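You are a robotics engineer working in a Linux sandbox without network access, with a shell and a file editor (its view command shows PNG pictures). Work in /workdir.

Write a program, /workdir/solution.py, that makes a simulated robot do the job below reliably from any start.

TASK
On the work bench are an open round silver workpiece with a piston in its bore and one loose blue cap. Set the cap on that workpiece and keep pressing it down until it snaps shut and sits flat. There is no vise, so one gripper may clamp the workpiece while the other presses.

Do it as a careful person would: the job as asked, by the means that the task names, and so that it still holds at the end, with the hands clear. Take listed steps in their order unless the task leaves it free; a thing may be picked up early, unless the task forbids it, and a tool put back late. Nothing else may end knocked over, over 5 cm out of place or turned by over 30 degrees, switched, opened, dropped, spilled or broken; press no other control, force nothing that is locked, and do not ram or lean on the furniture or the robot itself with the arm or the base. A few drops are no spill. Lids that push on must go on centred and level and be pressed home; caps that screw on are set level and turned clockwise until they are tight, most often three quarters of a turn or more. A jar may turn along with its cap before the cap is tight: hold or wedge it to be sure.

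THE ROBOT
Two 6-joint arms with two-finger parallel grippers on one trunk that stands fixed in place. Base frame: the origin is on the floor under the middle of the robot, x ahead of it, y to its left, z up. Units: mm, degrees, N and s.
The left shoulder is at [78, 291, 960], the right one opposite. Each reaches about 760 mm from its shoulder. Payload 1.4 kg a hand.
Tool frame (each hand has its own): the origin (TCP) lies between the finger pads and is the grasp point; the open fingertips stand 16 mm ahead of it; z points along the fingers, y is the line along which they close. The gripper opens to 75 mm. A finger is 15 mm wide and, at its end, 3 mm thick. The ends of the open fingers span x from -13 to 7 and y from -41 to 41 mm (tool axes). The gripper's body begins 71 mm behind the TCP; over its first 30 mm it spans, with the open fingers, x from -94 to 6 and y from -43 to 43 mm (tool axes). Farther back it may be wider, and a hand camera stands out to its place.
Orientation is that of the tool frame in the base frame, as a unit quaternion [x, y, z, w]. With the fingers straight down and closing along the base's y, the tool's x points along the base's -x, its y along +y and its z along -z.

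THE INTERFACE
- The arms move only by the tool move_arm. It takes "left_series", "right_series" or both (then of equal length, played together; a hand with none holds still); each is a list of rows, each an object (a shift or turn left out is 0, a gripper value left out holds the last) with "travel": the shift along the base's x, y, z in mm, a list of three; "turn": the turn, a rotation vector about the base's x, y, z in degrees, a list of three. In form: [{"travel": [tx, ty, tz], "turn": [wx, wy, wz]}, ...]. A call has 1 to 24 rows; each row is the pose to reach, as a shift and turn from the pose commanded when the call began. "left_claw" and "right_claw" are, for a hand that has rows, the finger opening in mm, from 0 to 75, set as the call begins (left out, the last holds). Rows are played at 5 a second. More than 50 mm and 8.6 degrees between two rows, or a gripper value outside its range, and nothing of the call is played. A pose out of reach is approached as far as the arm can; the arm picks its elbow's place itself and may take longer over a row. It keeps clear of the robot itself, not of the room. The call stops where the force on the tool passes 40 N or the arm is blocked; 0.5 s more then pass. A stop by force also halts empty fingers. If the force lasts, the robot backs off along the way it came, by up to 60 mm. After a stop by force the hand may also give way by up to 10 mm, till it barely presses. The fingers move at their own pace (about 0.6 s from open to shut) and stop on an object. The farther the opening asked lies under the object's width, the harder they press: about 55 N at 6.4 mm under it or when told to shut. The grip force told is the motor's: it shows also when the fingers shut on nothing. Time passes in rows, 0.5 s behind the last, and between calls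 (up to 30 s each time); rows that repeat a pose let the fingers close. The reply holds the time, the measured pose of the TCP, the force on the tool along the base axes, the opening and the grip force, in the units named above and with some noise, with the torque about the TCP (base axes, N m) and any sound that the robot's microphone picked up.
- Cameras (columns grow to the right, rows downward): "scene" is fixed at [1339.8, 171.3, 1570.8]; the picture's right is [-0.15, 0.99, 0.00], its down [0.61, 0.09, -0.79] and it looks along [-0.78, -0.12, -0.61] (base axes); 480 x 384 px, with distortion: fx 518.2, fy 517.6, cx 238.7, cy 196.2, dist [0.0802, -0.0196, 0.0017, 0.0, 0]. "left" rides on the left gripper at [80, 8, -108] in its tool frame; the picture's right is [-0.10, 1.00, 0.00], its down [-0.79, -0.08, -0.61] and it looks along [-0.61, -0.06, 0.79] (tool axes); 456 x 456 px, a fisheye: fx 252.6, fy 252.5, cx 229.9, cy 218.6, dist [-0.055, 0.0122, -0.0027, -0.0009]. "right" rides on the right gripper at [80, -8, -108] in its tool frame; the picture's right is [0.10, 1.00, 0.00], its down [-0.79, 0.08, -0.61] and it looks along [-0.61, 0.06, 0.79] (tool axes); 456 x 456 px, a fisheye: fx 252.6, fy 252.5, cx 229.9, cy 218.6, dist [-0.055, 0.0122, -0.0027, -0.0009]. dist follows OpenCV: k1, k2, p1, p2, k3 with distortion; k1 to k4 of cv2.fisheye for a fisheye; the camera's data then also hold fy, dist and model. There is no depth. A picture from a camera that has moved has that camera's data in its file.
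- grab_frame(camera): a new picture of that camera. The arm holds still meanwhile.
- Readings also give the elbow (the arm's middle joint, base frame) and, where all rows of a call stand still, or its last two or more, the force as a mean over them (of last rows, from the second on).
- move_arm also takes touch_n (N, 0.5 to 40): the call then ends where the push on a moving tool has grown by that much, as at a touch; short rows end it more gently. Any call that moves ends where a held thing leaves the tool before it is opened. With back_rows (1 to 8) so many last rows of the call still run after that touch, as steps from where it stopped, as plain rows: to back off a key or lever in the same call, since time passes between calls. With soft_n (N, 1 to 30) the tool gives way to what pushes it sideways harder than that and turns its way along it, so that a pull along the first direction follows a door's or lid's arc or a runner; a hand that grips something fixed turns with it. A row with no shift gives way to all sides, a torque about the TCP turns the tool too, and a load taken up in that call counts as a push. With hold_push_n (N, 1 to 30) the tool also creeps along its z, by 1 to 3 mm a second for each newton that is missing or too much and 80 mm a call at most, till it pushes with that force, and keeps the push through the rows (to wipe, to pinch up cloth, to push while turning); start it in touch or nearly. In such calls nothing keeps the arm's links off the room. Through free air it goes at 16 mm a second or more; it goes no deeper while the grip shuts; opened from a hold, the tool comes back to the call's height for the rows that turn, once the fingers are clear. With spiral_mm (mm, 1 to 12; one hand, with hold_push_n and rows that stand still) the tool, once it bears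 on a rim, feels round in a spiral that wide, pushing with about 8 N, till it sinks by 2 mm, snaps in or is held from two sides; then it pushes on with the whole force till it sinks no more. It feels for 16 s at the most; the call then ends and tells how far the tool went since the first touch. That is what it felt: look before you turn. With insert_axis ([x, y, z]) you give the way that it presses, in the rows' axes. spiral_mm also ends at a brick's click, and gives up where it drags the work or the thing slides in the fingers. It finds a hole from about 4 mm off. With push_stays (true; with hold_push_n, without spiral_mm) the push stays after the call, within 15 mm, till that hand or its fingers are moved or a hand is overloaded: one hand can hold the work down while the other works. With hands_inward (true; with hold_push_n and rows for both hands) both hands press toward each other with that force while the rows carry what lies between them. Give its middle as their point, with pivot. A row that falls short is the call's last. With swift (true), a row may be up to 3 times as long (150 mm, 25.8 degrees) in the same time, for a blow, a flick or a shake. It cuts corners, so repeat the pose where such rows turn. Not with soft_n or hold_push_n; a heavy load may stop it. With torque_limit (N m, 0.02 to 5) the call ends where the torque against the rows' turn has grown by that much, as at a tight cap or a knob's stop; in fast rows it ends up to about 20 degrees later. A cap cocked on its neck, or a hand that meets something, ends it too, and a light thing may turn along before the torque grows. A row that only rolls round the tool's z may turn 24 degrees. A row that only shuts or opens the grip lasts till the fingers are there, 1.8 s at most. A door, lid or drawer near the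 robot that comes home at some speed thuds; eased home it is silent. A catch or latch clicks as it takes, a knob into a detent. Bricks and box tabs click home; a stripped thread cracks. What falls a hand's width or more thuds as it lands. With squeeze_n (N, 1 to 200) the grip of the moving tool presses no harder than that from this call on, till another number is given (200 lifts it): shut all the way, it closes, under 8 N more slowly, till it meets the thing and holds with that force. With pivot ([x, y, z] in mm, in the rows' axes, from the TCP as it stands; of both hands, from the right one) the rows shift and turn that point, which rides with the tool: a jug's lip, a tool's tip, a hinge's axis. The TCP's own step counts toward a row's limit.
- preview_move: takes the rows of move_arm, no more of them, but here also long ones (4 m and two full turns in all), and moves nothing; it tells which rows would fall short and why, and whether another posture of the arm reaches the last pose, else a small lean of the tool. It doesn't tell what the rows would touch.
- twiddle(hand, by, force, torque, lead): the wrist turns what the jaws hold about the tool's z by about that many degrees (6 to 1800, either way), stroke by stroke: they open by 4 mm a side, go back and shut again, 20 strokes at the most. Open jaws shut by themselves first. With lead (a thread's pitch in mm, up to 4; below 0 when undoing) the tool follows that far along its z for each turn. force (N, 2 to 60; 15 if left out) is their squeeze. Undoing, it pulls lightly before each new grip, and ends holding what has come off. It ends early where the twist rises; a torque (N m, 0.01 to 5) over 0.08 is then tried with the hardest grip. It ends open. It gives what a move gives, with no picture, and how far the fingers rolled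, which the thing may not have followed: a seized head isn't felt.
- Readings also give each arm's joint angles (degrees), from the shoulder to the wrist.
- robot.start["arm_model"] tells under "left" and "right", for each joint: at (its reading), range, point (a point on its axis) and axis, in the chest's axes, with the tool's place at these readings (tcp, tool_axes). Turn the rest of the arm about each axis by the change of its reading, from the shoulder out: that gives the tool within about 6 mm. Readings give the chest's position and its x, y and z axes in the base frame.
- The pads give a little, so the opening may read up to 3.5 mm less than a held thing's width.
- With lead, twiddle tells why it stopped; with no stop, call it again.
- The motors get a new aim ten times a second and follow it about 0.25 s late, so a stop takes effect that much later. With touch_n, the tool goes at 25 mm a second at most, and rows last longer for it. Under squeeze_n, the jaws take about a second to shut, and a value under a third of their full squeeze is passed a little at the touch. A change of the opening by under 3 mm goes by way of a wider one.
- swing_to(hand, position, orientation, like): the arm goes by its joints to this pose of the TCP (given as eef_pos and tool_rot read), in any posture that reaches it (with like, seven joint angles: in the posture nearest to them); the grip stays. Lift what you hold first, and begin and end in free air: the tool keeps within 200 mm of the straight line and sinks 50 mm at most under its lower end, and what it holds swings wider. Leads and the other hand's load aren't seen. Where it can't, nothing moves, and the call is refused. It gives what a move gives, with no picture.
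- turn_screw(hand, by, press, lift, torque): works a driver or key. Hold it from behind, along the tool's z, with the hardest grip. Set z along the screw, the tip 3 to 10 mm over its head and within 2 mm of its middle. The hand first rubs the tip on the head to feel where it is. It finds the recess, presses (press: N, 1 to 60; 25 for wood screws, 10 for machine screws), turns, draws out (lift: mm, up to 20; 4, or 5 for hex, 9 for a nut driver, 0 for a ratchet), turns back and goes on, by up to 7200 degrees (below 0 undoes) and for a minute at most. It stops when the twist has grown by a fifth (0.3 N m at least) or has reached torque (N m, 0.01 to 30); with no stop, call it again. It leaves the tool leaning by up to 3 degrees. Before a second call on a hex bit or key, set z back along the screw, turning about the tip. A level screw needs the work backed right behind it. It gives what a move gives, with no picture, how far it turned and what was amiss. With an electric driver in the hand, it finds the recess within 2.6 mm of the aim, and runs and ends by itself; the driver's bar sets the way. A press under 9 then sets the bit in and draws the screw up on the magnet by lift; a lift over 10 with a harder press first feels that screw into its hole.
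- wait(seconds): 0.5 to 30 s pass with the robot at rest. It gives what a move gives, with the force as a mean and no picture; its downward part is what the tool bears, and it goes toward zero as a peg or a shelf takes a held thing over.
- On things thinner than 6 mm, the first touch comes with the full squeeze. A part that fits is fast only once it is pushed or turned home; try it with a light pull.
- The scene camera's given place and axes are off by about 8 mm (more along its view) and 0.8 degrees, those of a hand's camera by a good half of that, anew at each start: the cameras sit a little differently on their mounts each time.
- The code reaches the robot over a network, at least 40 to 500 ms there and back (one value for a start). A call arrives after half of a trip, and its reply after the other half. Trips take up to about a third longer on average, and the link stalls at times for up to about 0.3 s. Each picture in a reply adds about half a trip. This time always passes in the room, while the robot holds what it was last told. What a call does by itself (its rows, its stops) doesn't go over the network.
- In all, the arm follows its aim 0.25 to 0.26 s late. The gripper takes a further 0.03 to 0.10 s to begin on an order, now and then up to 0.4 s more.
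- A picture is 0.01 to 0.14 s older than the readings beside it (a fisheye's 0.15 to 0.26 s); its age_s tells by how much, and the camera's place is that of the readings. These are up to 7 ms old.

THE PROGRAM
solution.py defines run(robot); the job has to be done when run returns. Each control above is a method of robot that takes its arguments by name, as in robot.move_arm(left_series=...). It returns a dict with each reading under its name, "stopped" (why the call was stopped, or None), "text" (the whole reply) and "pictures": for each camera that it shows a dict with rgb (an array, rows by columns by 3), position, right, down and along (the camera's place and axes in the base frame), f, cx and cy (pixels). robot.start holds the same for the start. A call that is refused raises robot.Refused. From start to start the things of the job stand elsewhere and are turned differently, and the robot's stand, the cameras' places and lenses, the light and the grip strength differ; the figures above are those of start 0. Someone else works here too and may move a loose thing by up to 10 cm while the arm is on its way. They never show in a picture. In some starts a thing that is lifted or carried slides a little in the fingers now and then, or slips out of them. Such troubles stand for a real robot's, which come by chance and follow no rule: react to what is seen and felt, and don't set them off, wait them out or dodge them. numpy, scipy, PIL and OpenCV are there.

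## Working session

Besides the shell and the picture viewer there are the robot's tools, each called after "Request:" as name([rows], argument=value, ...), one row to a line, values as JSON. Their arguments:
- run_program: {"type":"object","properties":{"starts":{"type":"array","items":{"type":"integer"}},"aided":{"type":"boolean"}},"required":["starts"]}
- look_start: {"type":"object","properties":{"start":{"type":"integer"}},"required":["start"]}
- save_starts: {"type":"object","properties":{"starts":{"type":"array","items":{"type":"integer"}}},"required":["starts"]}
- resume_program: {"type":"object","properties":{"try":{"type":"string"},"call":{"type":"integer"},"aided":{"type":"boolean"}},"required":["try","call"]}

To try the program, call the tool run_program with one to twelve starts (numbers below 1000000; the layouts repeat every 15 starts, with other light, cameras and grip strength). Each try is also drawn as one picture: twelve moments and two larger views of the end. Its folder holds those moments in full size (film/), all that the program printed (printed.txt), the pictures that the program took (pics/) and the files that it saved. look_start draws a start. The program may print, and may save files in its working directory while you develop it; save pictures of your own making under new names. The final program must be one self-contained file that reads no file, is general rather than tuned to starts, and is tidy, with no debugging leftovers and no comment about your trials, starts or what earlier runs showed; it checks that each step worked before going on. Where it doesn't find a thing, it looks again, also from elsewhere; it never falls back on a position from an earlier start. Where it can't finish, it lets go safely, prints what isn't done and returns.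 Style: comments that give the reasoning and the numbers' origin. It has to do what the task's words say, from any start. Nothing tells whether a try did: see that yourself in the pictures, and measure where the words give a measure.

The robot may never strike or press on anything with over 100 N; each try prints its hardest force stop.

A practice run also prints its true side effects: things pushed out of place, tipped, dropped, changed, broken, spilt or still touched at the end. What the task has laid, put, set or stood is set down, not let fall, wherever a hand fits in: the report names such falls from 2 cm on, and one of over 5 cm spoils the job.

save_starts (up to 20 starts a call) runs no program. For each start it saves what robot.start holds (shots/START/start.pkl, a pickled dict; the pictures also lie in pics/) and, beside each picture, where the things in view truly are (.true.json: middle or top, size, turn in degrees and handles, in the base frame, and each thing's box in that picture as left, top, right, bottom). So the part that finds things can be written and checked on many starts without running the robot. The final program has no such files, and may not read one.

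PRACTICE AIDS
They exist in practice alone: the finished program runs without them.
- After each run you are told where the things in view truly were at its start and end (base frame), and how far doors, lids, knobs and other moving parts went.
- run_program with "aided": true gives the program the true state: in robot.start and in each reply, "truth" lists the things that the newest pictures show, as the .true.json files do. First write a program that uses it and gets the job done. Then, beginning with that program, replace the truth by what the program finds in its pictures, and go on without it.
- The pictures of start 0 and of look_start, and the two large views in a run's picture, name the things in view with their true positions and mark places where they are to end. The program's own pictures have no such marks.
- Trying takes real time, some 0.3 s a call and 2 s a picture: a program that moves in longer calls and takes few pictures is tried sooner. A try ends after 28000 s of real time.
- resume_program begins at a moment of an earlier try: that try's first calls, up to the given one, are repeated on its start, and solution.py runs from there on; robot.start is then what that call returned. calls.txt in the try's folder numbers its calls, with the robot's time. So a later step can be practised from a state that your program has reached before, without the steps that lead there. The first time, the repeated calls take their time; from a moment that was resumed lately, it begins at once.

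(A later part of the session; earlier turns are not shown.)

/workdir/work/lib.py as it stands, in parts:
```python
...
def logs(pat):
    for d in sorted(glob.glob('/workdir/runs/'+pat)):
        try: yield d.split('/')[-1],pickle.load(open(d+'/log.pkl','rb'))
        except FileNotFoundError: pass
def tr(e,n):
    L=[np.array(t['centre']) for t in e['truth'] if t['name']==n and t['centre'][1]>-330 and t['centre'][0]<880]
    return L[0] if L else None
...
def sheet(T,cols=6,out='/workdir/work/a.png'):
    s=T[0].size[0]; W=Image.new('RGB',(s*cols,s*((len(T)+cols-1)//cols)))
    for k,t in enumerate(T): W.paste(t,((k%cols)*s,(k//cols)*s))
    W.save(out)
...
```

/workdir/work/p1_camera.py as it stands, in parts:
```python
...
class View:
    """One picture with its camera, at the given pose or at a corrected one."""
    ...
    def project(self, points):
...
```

```bash
cd /workdir/work; cat p5_job.py
```

```text
# ---------------------------------------------------------------- the job

APEX = np.array([6.0, 0.0, 16.0])     # the lowest corner of the leaning fingertips (tool frame)
# The corner takes the disc 7.3 mm below its top and 2 mm past its middle, so that the flat of the
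# pads bears. At under 4 mm the hold is too slight; at over 10 the corner is in the rim's way.
GRIP_DEPTH, GRIP_PAST = 7.3, 2.0
OPEN = 66.0
SQUEEZE = 30.0                   # holds the cap, yet lets it swivel until it lies flat on the rim
# The hand leans outward to reach. Its camera hangs under it: at 52 degrees that clears the bench by
# 6 mm when the cap is taken, and at 61 degrees by as much when the cap lies on the workpiece.
LEAST_LEAN, BENCH_LEAN, WORK_LEAN = 32.0, 52.0, 61.0
CLEARANCE = 17.0                 # over the rim in carrying: a cap that slips out then falls 42 mm
# Qualities. Other blue things and other edges mostly score less than the first two; the last does
# for a workpiece that shows just where it was.
CAP_SEEN, WORK_SEEN, WORK_STILL_THERE = 0.7, 0.52, 0.4
# Along the line of sight the workpiece may seem 3 mm nearer or 7 mm farther than it is, but the bore
# takes the spigot from just 2 mm off. So the cap is landed to one side and drawn across the bore,
# from and to these mm beyond its middle: outward, and at a second try inward.
SWEEPS = ((-9.0, 3.0), (3.0, -9.0))
PUSHES = (13.0, 18.0, 24.0)      # the snap takes about 9 N, and the workpiece stays put under 24
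ATTEMPTS = 9


class Unfinished(Exception):
    """The job can't be done."""


class Job:
    def __init__(self, robot):
        self.rig = Rig(robot)
        self.arm = self.rig.arms[0]      # the one at work
        self.cap = self.work = None      # the middles of their tops, as last seen standing
        self.held = None                 # the cap's top and axis in the tool frame
        self.bench_view = None           # the bench round the cap, before it was taken
        self.landings = 0

    # ---- looking

    def plausible(self, top):
        """Whether a part there lies below the resting hands and not far beyond their reach."""
        return any(arm.distance(top) < 860 and top[2] < arm.home[0][2] - 80 for arm in self.rig.arms)

    def caps_in(self, view):
        return [cap for cap in find_caps(view) if self.plausible(cap.top)]

    def on_work(self, top):
        return np.linalg.norm(level(top - self.work)) < 1.5 * RADIUS

    def survey(self):
        """Find both parts roughly, with the hands at their resting height: first round the place
        where the cap last showed, then farther to the sides and nearer by."""
        rig = self.rig
        glimpses = [cap for picture in rig.robot.start["pictures"].values() for cap in self.caps_in(View(picture))]
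        if self.cap is not None:
            middle = self.cap
        elif glimpses:
            middle = max(glimpses, key=lambda cap: cap.quality).top
        else:
            middle = np.array([rig.arms[0].span + 100, 0.0, 0.0])       # in easy reach of both
        cap = None
        for aside, nearer in ((100, 0), (40, 70), (260, 0), (160, 150), (420, 100)):
            aims = {}
            for arm in rig.arms:
                place = level(middle) + arm.outward * max(aside, 70) + UP * arm.home[0][2]
                place = place - arm.heading(place) * (110 + nearer)
                aims[arm] = arm.aim_for(place, arm.attitude(place, 22.0))
            rig.move(aims, claws={arm: 75.0 for arm in rig.arms})
            views = [rig.look(arm, calibrate=True) for arm in rig.arms]
            # The nearer a thing, the better its measure.
            caps = [(found.quality / np.linalg.norm(found.top - view.eye), found.top)
                    for view in views for found in self.caps_in(view)]
            cap = max(caps, key=lambda pair: pair[0])[1] if caps else cap
            if cap is None:
                continue
            if self.work is not None and self.on_work(cap):
                self.cap = cap
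                return
            works = [find_work(view, cap + UP * (WORK_HEIGHT - CAP_HEIGHT), 400, 30) for view in views]
            work = max(works, key=lambda found: found.quality * self.plausible(found.top))
            dbg('survey', cap, [(w.top, round(float(w.quality), 2)) for w in works])  # DEV
            if work.quality > WORK_SEEN and self.plausible(work.top):
                self.cap, self.work = cap, work.top
                return
        raise Unfinished("the %s is nowhere to be seen" % ("cap" if cap is None else "workpiece"))

    def sight_work(self, view, within, heights):
        """Measure the workpiece near its last place, else as far off as someone may have moved it."""
        near = find_work(view, self.work, within, heights)
        far = near if near.quality > WORK_SEEN else find_work(view, self.work, 140, max(heights, 8))
        dbg('work', near.top, '%.2f' % near.quality, '' if far is near else (far.top, '%.2f' % far.quality))  # DEV
        if far.quality > max(WORK_SEEN, near.quality + 0.08):
            return far
        return near if near.quality > WORK_STILL_THERE else None

    def sight_both(self, arm):
        """Measure the loose cap and, where it shows, the workpiece."""
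        view = self.rig.look(arm, calibrate=arm.mount_agreement < 0.8)
        caps = [cap for cap in self.caps_in(view) + [fit_cap(view, self.cap)] if cap.quality > CAP_SEEN
                and np.linalg.norm(cap.top - self.cap) < 250 and abs(cap.top[2] - self.cap[2]) < 70]
        if not caps:
            raise Lost("the cap is out of sight")
        cap = max(caps, key=lambda found: found.quality - np.linalg.norm(found.top - self.cap) / 500)
        self.cap = cap.top
        dbg('cap', self.cap, np.degrees(cap.axis[:2]), '%.2f' % cap.quality, 'skew', np.degrees(Rotation.from_matrix(arm.skew).as_rotvec()))  # DEV
        if self.on_work(cap.top):
            self.work[2] = cap.top[2] - CAP_HEIGHT
            return view
        # On the bench the cap lies level, which shows the true vertical, and the workpiece's height.
        view, self.cap = arm.level_by(cap, view)
        self.work[2] = self.cap[2] + WORK_HEIGHT - CAP_HEIGHT
        if view.eye[2] - self.work[2] > 40:
            work = self.sight_work(view, 60, 5)
            self.work = work.top if work else self.work
        return view

    def sight_held(self):
        """Measure how the cap lies in the fingers now, for it may have slid. Gives the view."""
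        arm = self.arm
        view = self.rig.look(arm)
        top = arm.tcp + arm.hand @ self.held[0]
        cap = fit_cap(view, top, arm.hand @ self.held[1], 0.3)
        if cap.quality < CAP_SEEN:
            cap = max([cap] + [fit_cap(view, found.top, found.axis, 0.1) for found in find_caps(view)
                               if np.linalg.norm(found.top - top) < 25], key=lambda found: found.quality)
        # The pads give, so the opening reads up to 3.5 mm under the cap's width.
        if not 2 * RADIUS - 5 < arm.opening < 2 * RADIUS + 3 or cap.quality < 0.5:
            self.cap, self.held = top, None
            raise Setback("the cap is not in the fingers")
        self.held = (cap.top - arm.tcp) @ arm.hand, cap.axis @ arm.hand
        dbg('held', self.held[0], np.degrees(cap.axis[:2]), '%.2f' % cap.quality, 'depth %.1f' % self.grip_depth())  # DEV
        return view

    def held_cap(self):
        return Sighting(self.arm.tcp + self.arm.hand @ self.held[0], self.arm.hand @ self.held[1], 1.0)

    def grip_depth(self):
        return (self.held[0] - APEX) @ self.held[1]

    # ---- leaning

    def lean_at(self, arm, corner):
        """The lean that gets the fingers' corner there. A nearly straight elbow steers badly,
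        so it is kept bent as long as that takes no more than a moderate lean."""
        return max(arm.lean_for(corner, APEX, 5.0), min(arm.lean_for(corner, APEX, 25.0), 48.0), LEAST_LEAN)

    def lean_to_place(self, arm):
        """The lean needed where the cap is drawn farthest over the workpiece."""
        return self.lean_at(arm, self.work + arm.heading(self.work) * (GRIP_PAST + SWEEPS[0][1]) + UP * (DISC - GRIP_DEPTH))

    def choose_hand(self):
        """The hand that needs to stretch least for both parts, if it gets to the cap at all.
        The cap lies lower, which costs as much as 25 mm more distance."""
        arms = self.rig.arms
        best = min(arms, key=lambda arm: max(arm.distance(self.cap) + 25, arm.distance(self.work)))
        if best.lean_for(self.cap - UP * GRIP_DEPTH, APEX, 4.0) <= BENCH_LEAN:
            return best
        return min(arms, key=lambda arm: arm.distance(self.cap))

    def better_left_to_other(self):
        return (self.lean_to_place(self.arm) > WORK_LEAN - 3
                and self.rig.other(self.arm).distance(self.work) < self.arm.distance(self.work) - 25)

    def holding_pose(self, top, least_lean, most_lean):
        """TCP and attitude that bring the held cap's top to `top`, as level as the lean allows."""
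        level_lean = np.degrees(np.arctan2(-self.held[1][0], -self.held[1][2]))
        attitude = self.arm.attitude(top, np.clip(level_lean, least_lean, max(least_lean, most_lean)))
        return top - attitude @ self.held[0], attitude

    def over_work(self, height, beyond, aside=0.0):
        """The pose with the spigot that high over the rim, and the cap that far beyond the
        workpiece's middle and to its left."""
        arm, ahead = self.arm, self.arm.heading(self.work)
        least = arm.lean_for(self.work + ahead * SWEEPS[0][1] + UP * DISC, self.held[0], 5.0)
        top = self.work + ahead * beyond + UP * (CAP_HEIGHT + height)
        top = arm.foot + turn(UP * aside / arm.distance(top)) @ (top - arm.foot)
        return self.holding_pose(top, max(least, LEAST_LEAN - 12), WORK_LEAN)

    def off_work(self):
        """How far the held cap is beyond the workpiece's middle, to its left, and over its rim."""
        ahead = self.arm.heading(self.work)
        return np.array([ahead, np.cross(UP, ahead), UP]) @ (self.held_cap().top - self.work - UP * CAP_HEIGHT)

    def badly_held(self):
        """Whether the cap has slid too far in the fingers to be set on."""
        upright = (self.over_work(0.0, 0.0)[1] @ self.held[1])[2]
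        return not 3.5 < self.grip_depth() < 10.4 or upright < np.cos(np.radians(16))

    # ---- the steps

    def pick(self):
        """Take the cap by its sides, at the lean that it will be set on with, and lift it."""
        rig, arm = self.rig, self.arm
        place = self.cap + UP * 120 - arm.heading(self.cap) * 60
        rig.move({arm: arm.aim_for(place, arm.attitude(place, LEAST_LEAN))}, claws={arm: OPEN})
        self.bench_view = self.sight_both(arm)
        heights = [48.0, 20.0]           # a fresh look from each of these
        for _ in range(9):
            corner = self.cap + arm.heading(self.cap) * GRIP_PAST - UP * GRIP_DEPTH
            wanted = LEAST_LEAN if self.better_left_to_other() else self.lean_to_place(arm)
            lean = max(arm.lean_for(corner, APEX, 4.0), min(max(self.lean_at(arm, corner), wanted), BENCH_LEAN))
            dbg('lean %.1f to place %.1f' % (lean, self.lean_to_place(arm)))  # DEV
            if lean > BENCH_LEAN + 2 and rig.other(arm).distance(self.cap) < arm.distance(self.cap) - 15:
                raise Setback("the cap lies too far for the %s hand" % arm.side)
            attitude = arm.attitude(corner, lean)
            grip = corner - attitude @ APEX
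            if heights:
                rig.go(arm, grip + UP * heights.pop(0), attitude, row_mm=15.0)
            elif self.grasp(grip, attitude):
                return self.lift_clear()
            before = self.cap
            self.sight_both(arm)
            if np.linalg.norm(level(self.cap - before)) > 20:      # moved: rise before following it
                rig.go(arm, level(arm.tcp) + UP * (grip[2] + 60), attitude, (8.0, 6.0))
                heights = [60.0, 20.0]
        raise Setback("the fingers get no good hold of the cap")

    def grasp(self, grip, attitude):
        """Shut the fingers on the cap. If the arm has crept meanwhile, open them again."""
        rig, arm = self.rig, self.arm
        rig.go(arm, grip + UP * max(0.0, min(8.0, arm.tcp[2] - grip[2])), attitude, (1.0, 3.5), row_mm=5.0)
        rig.go(arm, grip, attitude, (1.5, 1.8), row_mm=3.0)
        dbg('grip miss', arm.tcp - grip)  # DEV
        # An aim left below the tool would let it creep on down.
        slack = UP * np.clip(arm.tcp[2] - arm.aim[0][2] - 2.0, 0.0, 6.0)
        self.held = (self.cap - arm.tcp) @ arm.hand * [1, 0, 1], UP @ arm.hand
        rig.nudge(arm, slack, claws={arm: 0.0}, rest=6, squeeze_n=SQUEEZE)
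        self.sight_held()
        if abs(self.grip_depth() - GRIP_DEPTH) < 2.2:
            return True
        self.held = None
        rig.move({arm: arm.aim}, claws={arm: OPEN}, rest=3)
        return False

    def lift_clear(self):
        """Bring the held cap straight up to the height at which it is carried."""
        arm = self.arm
        self.rig.go(arm, arm.tcp + UP * (CLEARANCE - self.off_work()[2]), arm.hand, (7.0, 4.0), row_mm=8.0)

    def align(self, beyond):
        """Bring the held cap just over its landing place, by pictures that show both parts.
        False if the other hand had better go on, or if the cap must be taken anew."""
        rig, arm = self.rig, self.arm
        spread = None                    # the covariance of the workpiece's place
        for _ in range(14):
            if self.better_left_to_other() or self.badly_held():
                return False
            before, aside = arm.tcp, self.off_work()[1]
            if spread is None and np.linalg.norm(self.off_work()[:2]) > 25:
                # On its way the arm may sag by more than the clearance, so it stops beside the
                # workpiece, where that also shows whole, and only then swings over it.
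                rig.go(arm, *self.over_work(CLEARANCE, beyond, np.copysign(52.0, aside)), (4.0, 3.0))
            elif spread is not None and abs(aside) > 25:
                rig.swing(arm, self.work)
                rig.go(arm, *self.over_work(CLEARANCE - 4, beyond), (3.0, 4.0), row_mm=5.0)
            elif spread is not None:
                rig.go(arm, *self.over_work(6.0, beyond), (0.7, 2.5), row_mm=3.0)
            view = self.sight_held()
            work = self.sight_work(view, *((40, 12) if spread is None else (14, 5)))
            if work is None:
                raise Lost("the workpiece is out of sight")
            # A picture gives the place to 0.4 mm across its line of sight and 3 mm along it. Earlier
            # ones still count, less by the joints' play and 3 % of the way that the hand has gone.
            ray = unit(work.top - view.eye)
            noise = 0.4 ** 2 * np.eye(3) + 3.0 ** 2 * np.outer(ray, ray)
            if np.linalg.norm(work.top - self.work) > (30 if spread is None else 14):       # moved
                self.work, spread = work.top, None
                self.lift_clear()
            elif spread is None:
                self.work, spread = work.top, noise
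            else:
                spread = spread + (0.7 + 0.03 * np.linalg.norm(arm.tcp - before)) ** 2 * np.eye(3)
                gain = spread @ np.linalg.inv(spread + noise)
                self.work, spread = self.work + gain @ (work.top - self.work), spread - gain @ spread
                dbg_offset(self, arm)  # DEV
                if (np.abs(self.off_work() - [beyond, 0.0, 5.0]) < [2.2, 0.9, 4.5]).all():
                    return True
        raise Setback("the cap does not come to rest over the workpiece")

    def seat(self, first, last):
        """Land the cap and draw it across the bore, until the spigot drops in."""
        rig, arm = self.rig, self.arm
        ahead, way = arm.heading(self.work), np.sign(last - first)
        # About 2 N are left once friction is overcome and the cap has come down, at 8 mm a newton.
        # Under much more, it would take the workpiece along instead of sliding on it.
        rig.bear(arm, 3.0 + self.off_work()[2] / 8)
        dbg_state(self, arm, 'landed')  # DEV
        for _ in range(18):
            beyond, aside, height = self.off_work()
            if height < -10:
                raise Lost("there is no workpiece under the cap")
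            if rig.snapped or way * (beyond - last) > -0.5:
                break
            rig.nudge(arm, 1.5 * way * ahead - 0.4 * aside * np.cross(UP, ahead) - (0.4 + 0.4 * way) * UP, loaded=True)
            dbg_state(self, arm, 'draw', False)  # DEV
            if height < 1.0 and height - self.off_work()[2] > 1.4:        # it drops by 2 mm
                break
        dbg_state(self, arm, 'drawn')  # DEV

    def press(self):
        """Press, harder each time, until the snap was heard and the picture shows no gap."""
        rig, arm = self.rig, self.arm
        for push in PUSHES:
            rig.stroke(arm, push)
            view = self.sight_held()
            cap = self.held_cap()
            gap = gap_under(view, cap)[0]
            dbg_state(self, arm, 'pressed %d %s gap %.1f tilt %.1f' % (push, rig.snapped, gap, np.degrees(np.arccos(cap.axis[2]))))  # DEV
            if rig.snapped and gap < 0.7:
                return
            # Loose in the bore the cap lies level, 1 mm up. Else it is on the rim: don't force it.
            if not rig.snapped and (cap.axis[2] < np.cos(np.radians(4.5)) or abs(gap - 1.2) > 1.2):
                break
            rig.move({arm: arm.aim}, claws={arm: 0.0}, loaded=True, squeeze_n=200.0)      # so that the fingers don't slide
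        if not rig.snapped:
            raise Setback("the cap has missed the bore")

    def let_go(self):
        """Take any push off, open the fingers and rise clear."""
        rig, arm = self.rig, self.arm
        rig.bear(arm, 0.5)
        rig.move({arm: arm.aim}, claws={arm: OPEN}, rest=4)
        if self.held is not None:
            self.cap, self.held = self.held_cap().top, None
        rig.move({arm: arm.aim_for(arm.tcp + UP * 60, arm.hand)}, row_mm=10.0)

    def put_down(self):
        """Set the cap on bare bench near where it lay, in easy reach of the hand that is to go on."""
        rig, arm = self.rig, self.arm
        hands = rig.arms if self.better_left_to_other() else [arm]
        bench = self.work - UP * WORK_HEIGHT
        source = level(self.cap) + UP * bench[2]
        steps = np.arange(-200.0, 201.0, 10.0)
        spots = [bench + [x, y, 0.0] for x in steps for y in steps if np.hypot(x, y) > 95]
        spots.sort(key=lambda spot: np.linalg.norm(spot - source))
        spot = next((spot for spot in spots if all(hand.reserve(spot, hand.attitude(spot, 42.0)) > 5 for hand in hands)
                     and looks_bare(self.bench_view, spot, source)), source)
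        dbg('spot', spot)  # DEV
        self.lift_clear()
        rig.swing(arm, spot)
        top = spot + UP * CAP_HEIGHT
        least = arm.lean_for(top, self.held[0], 4.0)
        rig.go(arm, *self.holding_pose(top + UP * 32.0, least, BENCH_LEAN), (6.0, 9.0))
        rig.lower(arm, self.holding_pose(top - UP * 8.0, least, BENCH_LEAN)[0])
        self.let_go()

    def park(self, arm):
        if np.linalg.norm(arm.tcp - arm.home[0]) > 40:
            self.rig.move({arm: arm.home}, claws={arm: 75.0})

    def recover(self, setback):
        """Get the hand clear after a setback, with the cap if it still has it; seek what is lost."""
        dbg('!! setback', setback)  # DEV
        if self.held is not None:
            self.rig.bear(self.arm, 0.0)
            self.sight_held()
            self.lift_clear()
            if isinstance(setback, Lost):
                self.put_down()
        else:
            self.let_go()
        if isinstance(setback, Lost):
            self.survey()

    def set_on(self, sweep):
        """One go at the job, from wherever the cap is."""
        if self.held is None:
            self.arm = self.choose_hand()
            self.park(self.rig.other(self.arm))
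            self.pick()
        if not self.align(sweep[0]):
            return self.put_down()
        self.landings += 1
        self.seat(*sweep)
        self.press()

    def do(self):
        self.survey()
        setback = None
        for _ in range(ATTEMPTS):
            try:
                if setback:
                    self.recover(setback)
                setback = None
                self.set_on(SWEEPS[self.landings % 2])
            except Setback as trouble:
                setback = trouble
            if self.rig.snapped:
                break
        if self.rig.snapped:
            self.let_go()
            view = self.rig.look(self.arm)
            cap = max(find_caps(view) + [fit_cap(view, self.cap, UP, 0.5)], key=lambda c: c.quality - np.linalg.norm(c.top - self.cap) / 100)
            dbg('final', cap.top, np.degrees(cap.axis[:2]), '%.2f gap %.1f %.2f' % (cap.quality, *gap_under(view, cap)), dbg_true(self.arm, self.cap)[1])  # DEV
        self.park(self.arm)


def run(robot):
    try:
        Job(robot).do()
    finally:  # DEV
        dbg_save()  # DEV
```

```bash
cd /workdir/work; cat p3_parts.py p4_work.py dev.py lib.py show.sh build.sh
```

```text
# ---------------------------------------------------------------- the two parts

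# Both parts are 40 mm across. A part's place is the middle of its top; depths count down from there.
RADIUS = 20.0
DISC, CAP_HEIGHT, SPIGOT_RADIUS = 10.0, 13.0, 12.0      # the cap: a disc on a short spigot
WORK_HEIGHT, GROOVE = 25.0, 9.3                         # the workpiece, and the groove round its side
EDGE = 0.2                       # the edges are broken, so outlines lie this far inside the corners


class Sighting:
    """A part as fitted to one picture, and how well the picture bears it out (0 to 1)."""

    def __init__(self, top, axis, quality):
        self.top, self.axis, self.quality = top, axis, quality


def facing(top, axis, eye):
    """Axes of a round part (as rows): toward the eye, sideways, and along its axis."""
    side = unit(np.cross(axis, eye - top))
    return np.stack([np.cross(side, axis), side, np.broadcast_to(axis, side.shape)], -2)


def arc(radius, depth, first, last, count):
    """Points and tangents of an arc, in a part's axes; angles in degrees from the near side."""
    angles = np.radians(first + (last - first) * (np.arange(count) + 0.5) / count)
    cos, sin, sense = np.cos(angles), np.sin(angles), np.sign(last - first)
    return np.stack([np.c_[radius * cos, radius * sin, np.full(count, -depth)],
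                     sense * np.c_[-sin, cos, np.zeros(count)]], 1)


def flanks(radius, upper, lower, distance, count):
    """The same for the two straight sides of a cylinder seen from that distance."""
    near = radius ** 2 / distance
    wide = np.sqrt(radius ** 2 - near ** 2)
    return np.array([[[near, side * wide, -depth], [0.0, 0.0, side]]
                     for side in (1, -1) for depth in np.linspace(upper, lower, count)])


def cylinder_outline(radius, upper, lower, eye, count):
    """Its outline against the background, anticlockwise as seen from `eye` (in the part's axes)."""
    end = np.degrees(np.arccos(radius / eye[0]))
    top = (end, 360 - end) if eye[2] > -upper else (end, -end)
    bottom = (-end, end) if eye[2] > -lower else (360 - end, end)
    return np.concatenate([arc(radius - EDGE, upper + EDGE, *top, count),
                           arc(radius - EDGE, lower - EDGE, *bottom, count),
                           flanks(radius, upper + 1.0, lower - 1.0, eye[0], count // 5)])


def cap_outline(eye):
    """The cap's outline: that of the disc and, where it shows below the disc, the spigot's."""
    def crosses(points, radius, upper, lower):      # whether the line of sight meets that cylinder
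        along = points[:, None] + np.linspace(-40, 40, 161)[:, None] * unit(points - eye)[:, None]
        return ((np.hypot(along[..., 0], along[..., 1]) < radius)
                & (along[..., 2] < -upper) & (along[..., 2] > -lower)).any(1)

    disc = cylinder_outline(RADIUS, 0.0, DISC, eye, 40)
    spigot = cylinder_outline(SPIGOT_RADIUS, DISC - 1.0, CAP_HEIGHT, eye, 20)
    return np.concatenate([disc[~crosses(disc[:, 0], SPIGOT_RADIUS + 1.0, DISC - 1.0, CAP_HEIGHT)],
                           spigot[~crosses(spigot[:, 0], RADIUS, 0.0, DISC + 0.5)]])


def red_and_blue(view):
    """The two channels, balanced so that grey things, light or dark, have as much of each."""
    red, blue = view.rgb[..., 0], view.rgb[..., 2]
    return red * np.median((blue / (red + 1))[view.grey > 60]), blue


def blueness(view):
    """About 0.6 on the cap's side, 0.2 or more on its top, which mirrors the room, and under 0.1
    on grey metal."""
    red, blue = red_and_blue(view)
    return (blue - red) / (blue + red + 20)


def fit_cap(view, top, axis=UP, firmness=1.0):
    """Fit the cap's outline to the blue edges near a guess. Its known size gives the distance.
    `firmness` is how hard the axis is held to the guess."""
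    drab = gaussian_filter(np.subtract(*red_and_blue(view)), 0.5)
    scale = view.focal[0] / np.linalg.norm(top - view.eye)        # pixels a mm
    guess = axis
    for reach in (5 * scale + 1, 3 * scale + 1, 2.5, 1.5):
        axes = facing(top, axis, view.eye)
        eye = axes @ (view.eye - top)
        if not 2 * RADIUS < eye[0] < 3000:
            return Sighting(top, axis, 0.0)
        points, tangents = np.moveaxis(cap_outline(eye) @ axes, 1, 0)
        pixels, normals = view.outline(top + points, tangents)
        edges, height = snap_to_edges(drab, pixels, -normals, reach)
        weight = np.clip(height / (0.6 * max(np.median(height), 5.0)), 0, 1) ** 2

        def misfit(p):
            tip = turn(p[3:] @ axes[:2])
            miss = ((view.project(top + p[:3] + points @ tip.T) - edges) * normals).sum(1)
            return np.r_[weight * miss, 8 * firmness * (tip @ axis - guess)]

        fit = least_squares(misfit, np.zeros(5), loss="soft_l1", f_scale=0.3, x_scale=[1, 1, 1, 0.03, 0.03])
        top, axis = top + fit.x[:3], turn(fit.x[3:] @ axes[:2]) @ axis
    agrees = (np.abs(fit.fun[:-3]) < 0.8) & (weight > 0.4)
    inside = (sample(blueness(view), (pixels + 2 * pixels.mean(0)) / 3) > 0.12).mean()
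    return Sighting(top, axis, agrees.mean() * inside)


def find_caps(view):
    """Every blue patch that has the cap's outline."""
    count, labels, stats, middles = cv2.connectedComponentsWithStats((blueness(view) > 0.28).astype(np.uint8))
    found = []
    for i in range(1, count):
        if not 40 < stats[i, cv2.CC_STAT_AREA] < 12000:
            continue
        ray = view.rays(middles[i])[0]
        across = view.rays(np.argwhere(labels == i)[:, ::-1]) @ unit(np.cross(ray, UP))
        distance = 2 * RADIUS / (np.ptp(across) + 1 / view.focal[0])
        found.append(fit_cap(view, view.eye + ray * distance + UP * DISC / 2, firmness=(distance / 150) ** 3))
    return [cap for cap in found if cap.quality > 0.7]


# The workpiece's edges, in its own axes: the rim, the bore, the groove round its side, its foot,
# its sides and the piston's pin. Each run of six points is judged as one stretch.
WORK_EDGES = np.concatenate([
    arc(19.9, 0.3, 0, 360, 48), arc(13.1, 0.0, -55, 55, 12), arc(12.4, 0.7, 55, 305, 24),
    arc(RADIUS, GROOVE, -75, 75, 18), arc(19.8, WORK_HEIGHT - 0.4, -75, 75, 18),
    flanks(RADIUS, 1.5, WORK_HEIGHT - 2.0, 150.0, 18), flanks(3.0, 1.5, 4.0, 150.0, 3)])


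def edge_field(view):
    """Silver on aluminium gives faint edges, now light, now dark. So only their direction is
    kept, as a complex number of twice its angle, scaled by the contrast round about. Coloured
    things are left out."""
    shade = np.log(view.grey + 20)
    slope = cv2.Sobel(shade, cv2.CV_32F, 1, 0) + 1j * cv2.Sobel(shade, cv2.CV_32F, 0, 1)
    power, lit = np.abs(slope) ** 2, view.grey > 60
    field = slope ** 2 / (gaussian_filter(power, 1.5) + 3 * np.percentile(power[lit], 40))
    hue = np.diff(np.log(view.rgb + 20), axis=2)
    coloured = np.linalg.norm(hue - np.median(hue[lit], 0), axis=2) > 0.35
    field[cv2.dilate(coloured.astype(np.uint8), np.ones((5, 5))) > 0] = 0
    return field


def work_match(view, field, tops, axis, ceiling=0.5):
    """How well the field runs along the workpiece's edges, for each of these places. Plain
    stripes count for nothing, and no stretch counts for more than `ceiling`."""
    edges = WORK_EDGES @ facing(tops, axis, view.eye)[..., None, :, :]
    pixels, normals = view.outline(tops[..., None, :] + edges[..., 0, :], edges[..., 1, :])
    seen = sample(field, pixels)
    agreement = ((seen - seen.mean(-1, keepdims=True)) * (normals[..., 0] - 1j * normals[..., 1]) ** 2).real
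    return np.tanh(agreement.reshape(*tops.shape[:-1], -1, 6).mean(-1) / ceiling).mean(-1)


def fit_work(view, field, top, height, leeway):
    """Refine a guess of the workpiece's place. Its bore looks much like the whole of it farther
    off, so its top is held within `leeway` mm of the height expected."""
    axis = UP
    axes = facing(top, axis, view.eye)
    ray = unit(top - view.eye)
    # Steps that move the outline by about a pixel: across the view, along it, and tipping.
    pixel = np.linalg.norm(top - view.eye) / view.focal[0]
    steps = pixel * np.array([axes[1], np.cross(ray, axes[1]), ray * pixel * view.focal[0] / RADIUS])
    tips = pixel / RADIUS * axes[:2]

    def place(p):
        return top + p[:3] @ steps, turn(p[3:] @ tips) @ axis

    def cost(p, field):
        top, axis = place(p)
        return (0.05 * (p[3:] ** 2).sum() + 0.05 * ((top[2] - height) / leeway) ** 4
                - work_match(view, field, top, axis))

    p = np.zeros(5)
    for blur in (1.5, 0.7):
        p = minimize(cost, p, args=(gaussian_filter(field, blur),), method="Nelder-Mead",
                     options={"initial_simplex": p + blur * np.eye(6, 5), "xatol": 0.03, "fatol": 1e-4}).x
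    # What the held cap hides does not count against it.
    top, axis = place(p)
    shown = sample((field != 0).astype(float), view.project(top + WORK_EDGES[:, 0] @ facing(top, axis, view.eye)))
    return Sighting(top, axis, -cost(p, gaussian_filter(field, 0.7)) / max(shown.mean(), 0.7))


def find_work(view, around, within, heights):
    """The best match at most `within` mm from a place, and within `heights` mm of its height."""
    field = edge_field(view)
    soft = gaussian_filter(field, 1.2)
    # Try every second pixel, at distances 7 % apart; beyond 450 mm too little of it shows.
    rays = view.rays(np.argwhere(view.grey[::2, ::2] > 30)[:, ::-1] * 2)
    distances = np.linalg.norm(around - view.eye) * 1.07 ** np.arange(-15, 16)
    tops = (view.eye + rays[:, None] * distances[(distances > 80) & (distances < 450), None]).reshape(-1, 3)
    tops = tops[(np.linalg.norm((tops - around)[:, :2], axis=1) < within)
                & (np.abs(tops[:, 2] - around[2]) < heights + 0.035 * abs(view.eye[2] - around[2]))]
    if not len(tops):
        return Sighting(around, UP, 0.0)
    scores = np.concatenate([work_match(view, soft, part, UP) for part in np.array_split(tops, len(tops) // 2000 + 1)])
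    found = []
    for _ in range(3):
        best = tops[scores.argmax()]
        found.append(fit_work(view, field, best, around[2], heights))
        scores[np.linalg.norm(unit(tops - view.eye) - unit(best - view.eye), axis=1) * view.focal[0] < 6] = -1
    find_work.all = found  # DEV
    return max(found, key=lambda work: work.quality)


def gap_under(view, cap):
    """How high the cap's disc stands over the rim of a workpiece right under it, judged by the
    thin line of the groove; and how many times that line stands out from the plain side."""
    gaps = np.arange(-3.0, 7.0, 0.1)
    ring = arc(RADIUS, DISC + GROOVE, -60, 60, 40)[:, 0] @ facing(cap.top, cap.axis, view.eye)
    shade = np.log(view.grey + 20)
    above, on, below = (sample(shade, view.project(cap.top + ring - (gaps[:, None, None] + step) * cap.axis))
                        for step in (-1.0, 0.0, 1.0))
    # The groove is dark in places and glints in others; glints must not outweigh the rest.
    line = np.sqrt(np.abs(on - (above + below) / 2)).mean(1)
    line = gaussian_filter(line, 3.0)
    return gaps[line.argmax()], line.max() / np.median(line)


def looks_bare(view, spot, sample_spot):
    """Whether the bench within 35 mm of a spot looks as it does round another, slots apart."""
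    def shades(middle, radii):
        ring = np.concatenate([arc(radius, 0.0, 0, 360, 24)[:, 0] for radius in radii])
        pixels = view.project(middle + ring)
        return np.log(np.stack([sample(view.rgb[..., i], pixels) for i in range(3)], 1) + 20)

    odd = np.abs(shades(spot, (12, 24, 35)) - np.median(shades(sample_spot, (35, 45)), 0)).max(1) > 0.3
    return odd.mean() < 0.2

import pickle
np.set_printoptions(precision=1,suppress=True,linewidth=170)
LOG=[]; DBG=open('dbg.txt','w')
def dbg(*a): print(*a,file=DBG,flush=True)
def dbg_move(rig,aims,reply):
    extra=[l[:200] for l in reply['text'].split('\n') if not l.startswith(('left_','right_','chest','t:','left joints','right joints','stops so far'))]
    for a,aim in aims.items():
        g=pose_gap(aim[-1],a.pose)
        dbg('  t %.1f'%reply['t'],a.side[0],'at',a.pose[0],'err',g[:3],np.degrees(g[3:]),'F',a.force,'w',a.opening,'q3 %.0f'%np.degrees(a.angles[2]))
    if extra or reply['stopped']: dbg('!!',reply['stopped'] or '',extra)
def truth(T,name):
    L=[np.array(t['centre'],float) for t in T if t['name']==name and t['centre'][1]>-380 and t['centre'][0]<880]
    return L[0] if L else None
def dbg_pic(rig,name,reply):
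    import traceback
    LOG.append(dict(tag='/'.join(f.name for f in traceback.extract_stack()[-5:-2]),name=name,pic=reply['pictures'][name],truth=[t for t in reply.get('truth',[]) if t['name'] in('cap','capped workpiece')],
        arms={a.side:dict(camera=a.camera,mount=a.mount,skew=a.skew,opening=a.opening) for a in rig.arms}))
    DBG.write('[pic %d] '%(len(LOG)-1))
def dbg_true(arm,place):
    T=LOG[-1]['truth']; c,w=truth(T,'cap'),truth(T,'capped workpiece'); h=arm.heading(place); B=np.array([h,np.cross(UP,h),UP])
    if c is None or w is None: return B,'-'
    return B,'TRUE %s tilt %s W %s'%(B@(c-w-UP*19),[t['tilt'] for t in T if t['name']=='cap'][0],w[:2])
def dbg_offset(job,arm):
    B,t=dbg_true(arm,job.work); dbg('offset',B@(arm.tcp+arm.hand@job.held[0]-job.work-UP*13),t)
def dbg_state(job,arm,tag,look=True):
    t=''
    if look and LOG[-1]['truth']:
        if not tag.startswith('pressed'): keep=arm.pose; job.rig.look(arm); arm.pose=keep
        t=dbg_true(arm,job.work)[1]
    dbg(tag,job.off_work(),'Fz',arm.force[2],t)
def dbg_save(): pickle.dump(LOG,open('log.pkl','wb'))
import glob,sys,time
for f in sorted(glob.glob('/workdir/work/p[0-4]_*.py')): exec(compile(open(f).read(),f,'exec'))
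import pickle
from PIL import Image, ImageDraw
np.set_printoptions(precision=1,suppress=True,linewidth=170)
def logs(pat):
    for d in sorted(glob.glob('/workdir/runs/'+pat)):
        try: yield d.split('/')[-1],pickle.load(open(d+'/log.pkl','rb'))
        except FileNotFoundError: pass
def tr(e,n):
    L=[np.array(t['centre']) for t in e['truth'] if t['name']==n and t['centre'][1]>-330 and t['centre'][0]<880]
    return L[0] if L else None
def tile(v,P,half=None,size=260,marks=None,text='',stretch=True):
    c=v.project(np.array(P,float)); half=half or int(1.0*40*v.focal[0]/np.linalg.norm(P-v.eye))
    x,y=int(c[0])-half,int(c[1])-half
    a=np.array(Image.fromarray(v.rgb.astype(np.uint8)).crop((x,y,x+2*half,y+2*half))).astype(float)
    if stretch:
        lo,hi=np.percentile(a[a>0],[3,99.5]) if (a>0).any() else (0,1); a=np.clip((a-lo)/(hi-lo+1),0,1)*255
    im=Image.fromarray(a.astype(np.uint8)).resize((size,size),Image.BICUBIC); dr=ImageDraw.Draw(im)
    for m,col in (marks or []):
        for u in (m+.5-[x,y])*size/(2*half): dr.point([tuple(u),(u[0]+1,u[1])],fill=col)
    if v.fisheye: im=im.rotate(180)
    ImageDraw.Draw(im).text((2,2),text,fill='yellow'); return im
def sheet(T,cols=6,out='/workdir/work/a.png'):
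    s=T[0].size[0]; W=Image.new('RGB',(s*cols,s*((len(T)+cols-1)//cols)))
    for k,t in enumerate(T): W.paste(t,((k%cols)*s,(k//cols)*s))
    W.save(out)
def view_of(e):
    """View with the arm's calibration as logged"""
    pic=e['pic']
    if e['name']=='scene': return View(pic)
    a=e['arms'][e['name']]; eye,ea=camera_pose(pic); axes=ea@a['camera'][1].T; tcp=eye-axes@a['camera'][0]; hand=axes@a['skew']
    return View(pic,(tcp+hand@(a['camera'][0]+a['camera'][1]@a['mount']),hand@a['camera'][1]))
def wmarks(v,w,col='red'):
    edges=WORK_EDGES@facing(w.top,w.axis,v.eye); return (v.project(w.top+edges[:,0]),col)
def tool_of(e):
    a=e['arms'][e['name']]; eye,ea=camera_pose(e['pic']); axes=ea@a['camera'][1].T; return eye-axes@a['camera'][0],axes@a['skew']
def cmarks(v,c,col='red'):
    axes=facing(c.top,c.axis,v.eye); return (v.project(c.top+cap_outline(axes@(v.eye-c.top))[:,0]@axes),col)
class Fake:
    def __init__(s,v,img): s.__dict__=dict(v.__dict__); s.project=v.project; s.rgb=np.repeat(img[...,None],3,2)
#!/bin/sh
# show.sh RUNPREFIX [pattern]
for d in /workdir/runs/$1*; do echo "== $(basename $d)"; grep -v '^  t' $d/dbg.txt | grep -E "${2:-.}" | cut -c1-170 | head -${3:-60}; tail -4 $d/printed.txt | cut -c1-200; done
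#!/bin/sh
cd /workdir
cat work/p[0-5]_*.py work/dev.py > solution.py
python3 -m py_compile solution.py
```

```bash
cd /workdir/work; ls ../runs | tail -20; sh show.sh 025_start29 . 200 | cut -c1-220
```

```text
020_start3
020_start7
021_start0
021_start2
021_start5
021_start7
022_start3
022_start5
022_start8
023_start7
024_start1
024_start10
024_start13
024_start3
025_start1
025_start21
025_start25
025_start27
025_start29
025_start3
== 025_start29
[pic 0] mount right [-0.6 -5.4 -2.7] 1.00
[pic 1] mount left [-2.5 -0.7 -1.1] 1.00
survey [696.  -72.1 784.4] [(array([714.7,  53.5, 804.3]), 0.54), (array([727.9,  21.2, 801.1]), 0.58)]
[pic 2] cap [675.8 -69.6 798.5] [10.5  4.3] 0.98 skew [0. 0. 0.]
work [698.3  71.3 809.8] 0.42 (array([698.4,  71.5, 809.8]), '0.50')
lean 46.5 to place 66.0
[pic 3] cap [660.7 -69.1 801.9] [-1.3 -1.6] 0.97 skew [0. 0. 0.]
work [686.9  56.8 815.4] 0.44 (array([687. ,  56.9, 815.3]), '0.44')
lean 41.0 to place 58.5
[pic 4] cap [660.2 -71.6 802.1] [-0.3  0.2] 1.00 skew [ 0.7  1.8 -0.8]
work [688.4  57.  814.9] 0.46 (array([688.1,  56.6, 815. ]), '0.46')
lean 41.0 to place 58.5
grip miss [1.3 0.5 0.9]
[pic 5] held [2.2 0.1 7.6] [-0.8 -0.5] 0.99 depth 8.8
spot [618.4 -43.  789.9]
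[pic 6] cap [663.4 -84.9 826.7] [ 3.5 -3.4] 0.93 skew [0. 0. 0.]
work [718.   19.5 849.7] 0.33 (array([711.4,  20.1, 852.5]), '0.52')
lean 64.0 to place 62.0
!! setback the cap lies too far for the left hand
[pic 7] cap [634.4 -43.5 795.7] [ 0.1 -0.1] 0.95 skew [ 0.5  1.9 -0.6]
work [696.4  51.8 806.8] 0.38 (array([696.3,  51.6, 806.9]), '0.58')
lean 38.0 to place 60.0
[pic 8] cap [626.2 -38.3 801.2] [0.  0.4] 1.00 skew [ 0.6  1.9 -0.6]
work [685.8  55.3 814.9] 0.34 (array([685.7,  55.2, 814.9]), '0.34')
lean 37.0 to place 60.0
[pic 9] cap [625.7 -38.3 801.7] [0.2 0.1] 1.00 skew [ 0.3  1.7 -0.4]
work [691.1  28.1 818.4] 0.26 (array([792.8, 170.4, 816.6]), '0.32')
lean 37.0 to place 60.5
grip miss [0.5 0.6 1.7]
[pic 10] held [6.4 0.1 9.8] [ 0.1 -0.3] 1.00 depth 4.7
[pic 11] cap [626.3 -38.8 802. ] [-0.5 -0.3] 0.98 skew [ 0.3  1.6 -0.4]
lean 36.5 to place 60.0
grip miss [-0.5 -0.6 -0.7]
[pic 12] held [1.  0.  8.2] [-0.2 -0.1] 0.97 depth 9.3
spot [616.3  -8.4 789. ]
[pic 13] cap [675.  -55.4 858.4] [-0.5  0.2] 1.00 skew [ 1.  -4.8 -0.6]
work [707.   -6.4 870. ] 0.20 (array([564.6,  96.1, 865.8]), '0.25')
lean 60.0 to place 55.5
!! setback the cap lies too far for the left hand
[pic 14] cap [649.3  -1.1 806.8] [7.2 6.6] 1.00 skew [ 0.4  2.1 -0.4]
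work [749.1  93.8 841.4] 0.46 (array([746.3,  91.4, 843.3]), '0.48')
lean 56.5 to place 79.5
!! setback the cap lies too far for the right hand
[pic 15] cap [669.5 -51.8 846.2] [ 0.  -2.1] 0.98 skew [ 1.  -4.2 -0.6]
work [701.8 122.7 865.1] 0.18 (array([720.8,  18.2, 865.8]), '0.59')
lean 59.5 to place 65.5
!! setback the cap lies too far for the left hand
[pic 16] cap [662.    9.7 814.7] [1.8 0.5] 1.00 skew [-2.6 -7.   1.5]
work [721.9  67.4 824. ] 0.30 (array([738.7,  81. , 828.4]), '0.30')
lean 53.0 to place 71.0
[pic 17] cap [630.    3.5 800.9] [-6.2 -7.4] 1.00 skew [-2.6 -7.   1.5]
work [688.2  61.1 814.8] 0.58 
lean 39.5 to place 59.5
[pic 18] cap [623.4  -7.3 801.4] [-0.1 -0.2] 1.00 skew [-0.2  1.9 -1.6]
work [687.8  56.9 812.4] 0.50 (array([688. ,  57.1, 812.2]), '0.50')
lean 39.0 to place 58.5
[pic 19] cap [623.9  -8.4 802. ] [-0.1  0.1] 1.00 skew [-0.1  2.  -1.7]
work [698.5  63.5 811.6] 0.47 (array([699.1,  64. , 811.4]), '0.46')
lean 39.0 to place 62.5
grip miss [1.1 0.3 1.4]
[pic 20] held [-0.5 -0.  14.6] [12.6  7.5] 0.77 depth 6.1
spot [618.5  -6.5 786.6]
[pic 21] cap [663.8 -53.9 845.1] [0.5 0.4] 1.00 skew [ 2.7 -5.1 -1.6]
work [690.9 118.9 859.6] 0.17 (array([680.1, -23.3, 853.2]), '0.25')
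lean 58.5 to place 55.5
!! setback the cap lies too far for the left hand
[pic 22] cap [634.   -5.3 792.9] [9.3 7.7] 1.00 skew [-0.2  2.  -1.6]
work [694.9  54.9 804.6] 0.60 
lean 41.5 to place 60.0
[pic 23] cap [621.1  -4.4 802.1] [-0.2 -0. ] 0.99 skew [-0.2  2.  -1.6]
work [692.5  64.9 812.2] 0.56 
lean 39.0 to place 61.0
[pic 24] cap [620.6  -5.2 802.9] [0.2 0.2] 1.00 skew [-0.2  2.2 -1.5]
work [683.5  57.6 815.1] 0.42 (array([683.4,  57.5, 815.2]), '0.41')
lean 52.0 to place 57.5
grip miss [-0.5  0.   1.7]
[pic 25] held [-1.8 -0.1 12.8] [ 0.7 -1.2] 0.63 depth 8.1
[pic 26] held [ 2.8  0.1 11.8] [-4.3 -2.3] 0.77 depth 5.1
work [684.6  58.1 825.8] 0.38 (array([684.6,  58.1, 825.8]), '0.38')
```

```bash
cd /workdir/runs/025_start29; head -50 dbg.txt | cut -c1-200; cat printed.txt | tail -20; head -20 calls.txt | cut -c1-200
```

```text
  t 2.8 r at [ 556.1 -219.2  988.5] err [-3.2 -0.  -1.3] [-0.1  0.6 -0.1] F [-7.7 -0.6 -4.3] w 75.3 q3 29
  t 2.8 l at [ 515.3  105.  1008.6] err [-2.7 -1.1  4.2] [-0.1 -0.8  0.2] F [-11.8   5.8  -4.9] w 75.1 q3 30
[pic 0] mount right [-0.6 -5.4 -2.7] 1.00
[pic 1] mount left [-2.5 -0.7 -1.1] 1.00
survey [696.  -72.1 784.4] [(array([714.7,  53.5, 804.3]), 0.54), (array([727.9,  21.2, 801.1]), 0.58)]
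  t 11.3 l at [ 310.   133.2 1005.4] err [ 5.4 -0.8  1. ] [ 0.1 -0.8 -0.1] F [ 4.3 -1.   2.2] w 75.1 q3 83
  t 13.3 r at [ 616.9 -100.2  908.3] err [-1.6 -0.3  3.9] [ 0.2 -0.  -0.3] F [-9.4 -3.5 -2.1] w 66.0 q3 28
[pic 2] cap [675.8 -69.6 798.5] [10.5  4.3] 0.98 skew [0. 0. 0.]
work [698.3  71.3 809.8] 0.42 (array([698.4,  71.5, 809.8]), '0.50')
lean 46.5 to place 66.0
  t 17.2 r at [671.5 -73.8 862.7] err [ 0.9 -2.3  8.1] [ 0.3 -0.6 -0.5] F [-3.9 -1.9  0.8] w 66.0 q3 46
  t 18.8 r at [671.3 -72.9 858.8] err [ 1.4 -3.2  9.1] [ 0.3 -0.5 -0.4] F [ 0.6 -0.2  2.6] w 66.0 q3 47
  t 20.2 r at [670.9 -70.8 858.1] err [ 1.5 -2.2 10.9] [ 0.3 -0.7 -0.3] F [ 1.  -1.   1.3] w 66.0 q3 47
[pic 3] cap [660.7 -69.1 801.9] [-1.3 -1.6] 0.97 skew [0. 0. 0.]
work [686.9  56.8 815.4] 0.44 (array([687. ,  56.9, 815.3]), '0.44')
lean 41.0 to place 58.5
  t 23.7 r at [658.1 -73.3 837.9] err [ 2.3 -1.2  7.1] [-0.1 -1.  -0.1] F [1.2 0.2 0.9] w 66.0 q3 49
  t 25.3 r at [655.2 -73.7 832.4] err [ 1.3 -2.6  5.9] [-0.3 -0.5 -0.2] F [ 1.4  0.4 -0.3] w 66.0 q3 50
[pic 4] cap [660.2 -71.6 802.1] [-0.3  0.2] 1.00 skew [ 0.7  1.8 -0.8]
work [688.4  57.  814.9] 0.46 (array([688.1,  56.6, 815. ]), '0.46')
lean 41.0 to place 58.5
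  t 28.9 r at [657.6 -74.1 825.3] err [ 1.3 -1.3  6.5] [ 0.  -0.5 -0.2] F [-2.2 -0.9  0.8] w 66.0 q3 50
  t 30.5 r at [657.8 -72.7 822.4] err [ 2.5 -0.9  7.5] [ 0.1 -0.6 -0. ] F [ 0.6 -0.7  0.6] w 66.0 q3 50
  t 31.9 r at [654.4 -73.6 814. ] err [ 0.3 -1.7  1.3] [-0.1 -0.  -0.1] F [-0.6 -0.6  0.5] w 66.0 q3 52
  t 33.5 r at [654.9 -73.6 815.4] err [-0.8 -2.3 -0.1] [-0.  -0.3 -0.1] F [-5.7 -3.5  0.5] w 66.0 q3 52
  t 34.9 r at [659.1 -72.  824.3] err [ 2.3 -1.3  6.7] [ 0.2 -1.1 -0. ] F [-6.9 -4.1  1.5] w 66.0 q3 50
  t 36.5 r at [655.9 -72.8 817.6] err [ 1.3 -1.4  3.3] [ 0.1 -0.3 -0. ] F [ 2.6 -0.1 -0.4] w 66.0 q3 51
  t 38.1 r at [656.  -72.8 815.5] err [ 1.  -1.4  5.3] [ 0.1 -0.5 -0. ] F [-1.  -0.1  0.9] w 66.0 q3 52
  t 39.5 r at [656.7 -72.3 815.7] err [ 1.5 -0.8  8.4] [ 0.1 -0.6  0.1] F [-0.7 -0.5  0.7] w 66.0 q3 52
  t 41.1 r at [657.6 -72.3 811.7] err [ 2.7 -0.4  9.3] [ 0.2 -0.8 -0. ] F [ 1.  -0.2  1.2] w 66.0 q3 52
grip miss [1.3 0.5 0.9]
  t 43.5 r at [656.9 -72.2 811. ] err [ 2.  -0.3  2.6] [ 0.2 -0.6  0. ] F [-0.2 -0.5 -0.8] w 38.5 q3 52
[pic 5] held [2.2 0.1 7.6] [-0.8 -0.5] 0.99 depth 8.8
  t 46.3 r at [653.7 -75.  836.4] err [ -3.   -2.  -15.7] [-0.5  1.4  0.1] F [ 3.3  0.3 -2.4] w 38.5 q3 48
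  t 48.1 r at [658.9 -72.4 853. ] err [-0.2 -0.9 -5.1] [-0.1  0.3 -0. ] F [-4.5 -1.7 -1.5] w 38.5 q3 45
spot [618.4 -43.  789.9]
  t 50.5 r at [642.1 -34.7 854.8] err [-0.  -3.5 -3.3] [-0.3  0.5 -0.3] F [-4.4 -3.2 -1.2] w 38.5 q3 44
  t 52.1 r at [613.5 -48.1 830.1] err [ -2.   -3.7 -12. ] [-0.6  1.1 -0.3] F [ 6.7  4.  -1.3] w 38.5 q3 63
  t 53.9 r at [615.2 -46.  836.9] err [ -1.8  -4.6 -11.2] [-0.5  0.9 -0.1] F [-1.2 -0.7 -1. ] w 38.5 q3 62
  t 55.7 r at [614.7 -44.4 836.6] err [-2.5 -4.  -5.5] [-0.4  0.9  0. ] F [-3.4 -2.1 -0.6] w 38.5 q3 62
  t 57.5 r at [616.  -42.9 837.5] err [-1.6 -2.5  1.4] [-0.2  0.5  0.1] F [-3.9 -1.5  0. ] w 38.5 q3 62
  t 59.3 r at [618.2 -42.  835.5] err [ 0.9 -0.7  5.4] [ 0.1 -0.3 -0. ] F [2.4 0.8 1.9] w 38.5 q3 62
  t 61.1 r at [616.2 -43.1 828.3] err [ 0.5 -0.3  4.2] [-0.  -0.1 -0. ] F [ 2.3 -0.4  1.3] w 38.5 q3 64
  t 62.9 r at [615.9 -43.3 824.7] err [0.7 0.2 6.6] [ 0.1 -0.3 -0. ] F [1.3 0.4 1. ] w 38.5 q3 65
  t 64.7 r at [616.9 -43.4 820.5] err [2.  0.8 8.4] [ 0.2 -0.5 -0. ] F [0.2 0.3 2.1] w 38.5 q3 65
  t 66.5 r at [615.8 -44.5 814.6] err [1.7 0.3 8.5] [ 0.2 -0.5 -0.1] F [0.3 0.1 1.9] w 38.5 q3 66
  t 68.0 r at [615.1 -44.2 810.3] err [1.2 0.5 9.2] [ 0.2 -0.5 -0. ] F [-0.4  0.3  2. ] w 38.5 q3 67
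  t 69.6 r at [616.2 -43.5 809.9] err [ 2.1  1.3 12.1] [ 0.4 -0.9  0. ] F [-3.3 -1.7  2.4] w 38.5 q3 67
  t 71.2 r at [618.8 -43.2 810. ] err [ 5.2  2.1 15.3] [ 0.6 -1.5 -0.2] F [-2.3 -0.5  2.9] w 38.5 q3 67
  t 72.8 r at [620.8 -41.9 810.3] err [ 9.2  4.1 18.7] [ 1.1 -2.2 -0.1] F [2.9 0.8 3.2] w 38.5 q3 67
1 2.8 s move_arm
2 3.1 s grab_frame
3 3.8 s grab_frame
4 11.3 s move_arm
5 13.3 s move_arm
6 13.6 s grab_frame
7 17.2 s move_arm
8 18.8 s move_arm
9 20.2 s move_arm
10 20.5 s grab_frame
11 23.7 s move_arm
12 25.3 s move_arm
13 25.5 s grab_frame
14 28.9 s move_arm
15 30.5 s move_arm
16 31.9 s move_arm
17 33.5 s move_arm
18 34.9 s move_arm
19 36.5 s move_arm
20 38.1 s move_arm
```

```bash
cd /workdir/work; cat > t26.py <<'E'
from lib import *
for name,L in logs(sys.argv[1]):
    T=[]
    for i in map(int,sys.argv[2].split(',')):
        e=L[i]; print(i,e['name'],e['tag'],'age',e['pic'].get('age_s'),'true cap',tr(e,'cap'),'eye',np.array(e['pic']['position']),'along',np.round(e['pic']['along'],2).tolist())
        v=View(e['pic']); im=Image.fromarray(e['pic']['rgb']); dr=ImageDraw.Draw(im)
        for n,c in(('cap','red'),('capped workpiece','lime')):
            if tr(e,n) is not None:
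                u=v.project(tr(e,n)); dr.ellipse([u[0]-3,u[1]-3,u[0]+3,u[1]+3],outline=c)
        im=im.rotate(180); ImageDraw.Draw(im).text((2,2),str(i),fill='yellow'); T.append(im.resize((456,456)))
    sheet(T,3)
E
python3 t26.py 025_start29 2,3,6,13,14,17
```

```text
2 right pick/sight_both/look age 0.208 true cap [660. -80. 791.] eye [ 503.1 -149.9  957.1] along [0.86, 0.37, -0.35]
3 right pick/sight_both/look age 0.213 true cap [660. -80. 791.] eye [ 549.8 -125.   872.3] along [0.91, 0.4, -0.09]
6 left pick/sight_both/look age 0.189 true cap [626. -47. 791.] eye [459.7  69.7 973.4] along [0.78, -0.53, -0.35]
13 left pick/sight_both/look age 0.205 true cap [623. -15. 791.] eye [458.5  90.5 988.6] along [0.78, -0.48, -0.4]
14 right pick/sight_both/look age 0.23 true cap [623. -15. 791.] eye [ 478.1 -141.5 1027.6] along [0.86, 0.41, -0.3]
17 right pick/sight_both/look age 0.236 true cap [623. -15. 791.] eye [533.5 -61.9 885.1] along [0.87, 0.48, -0.12]
```

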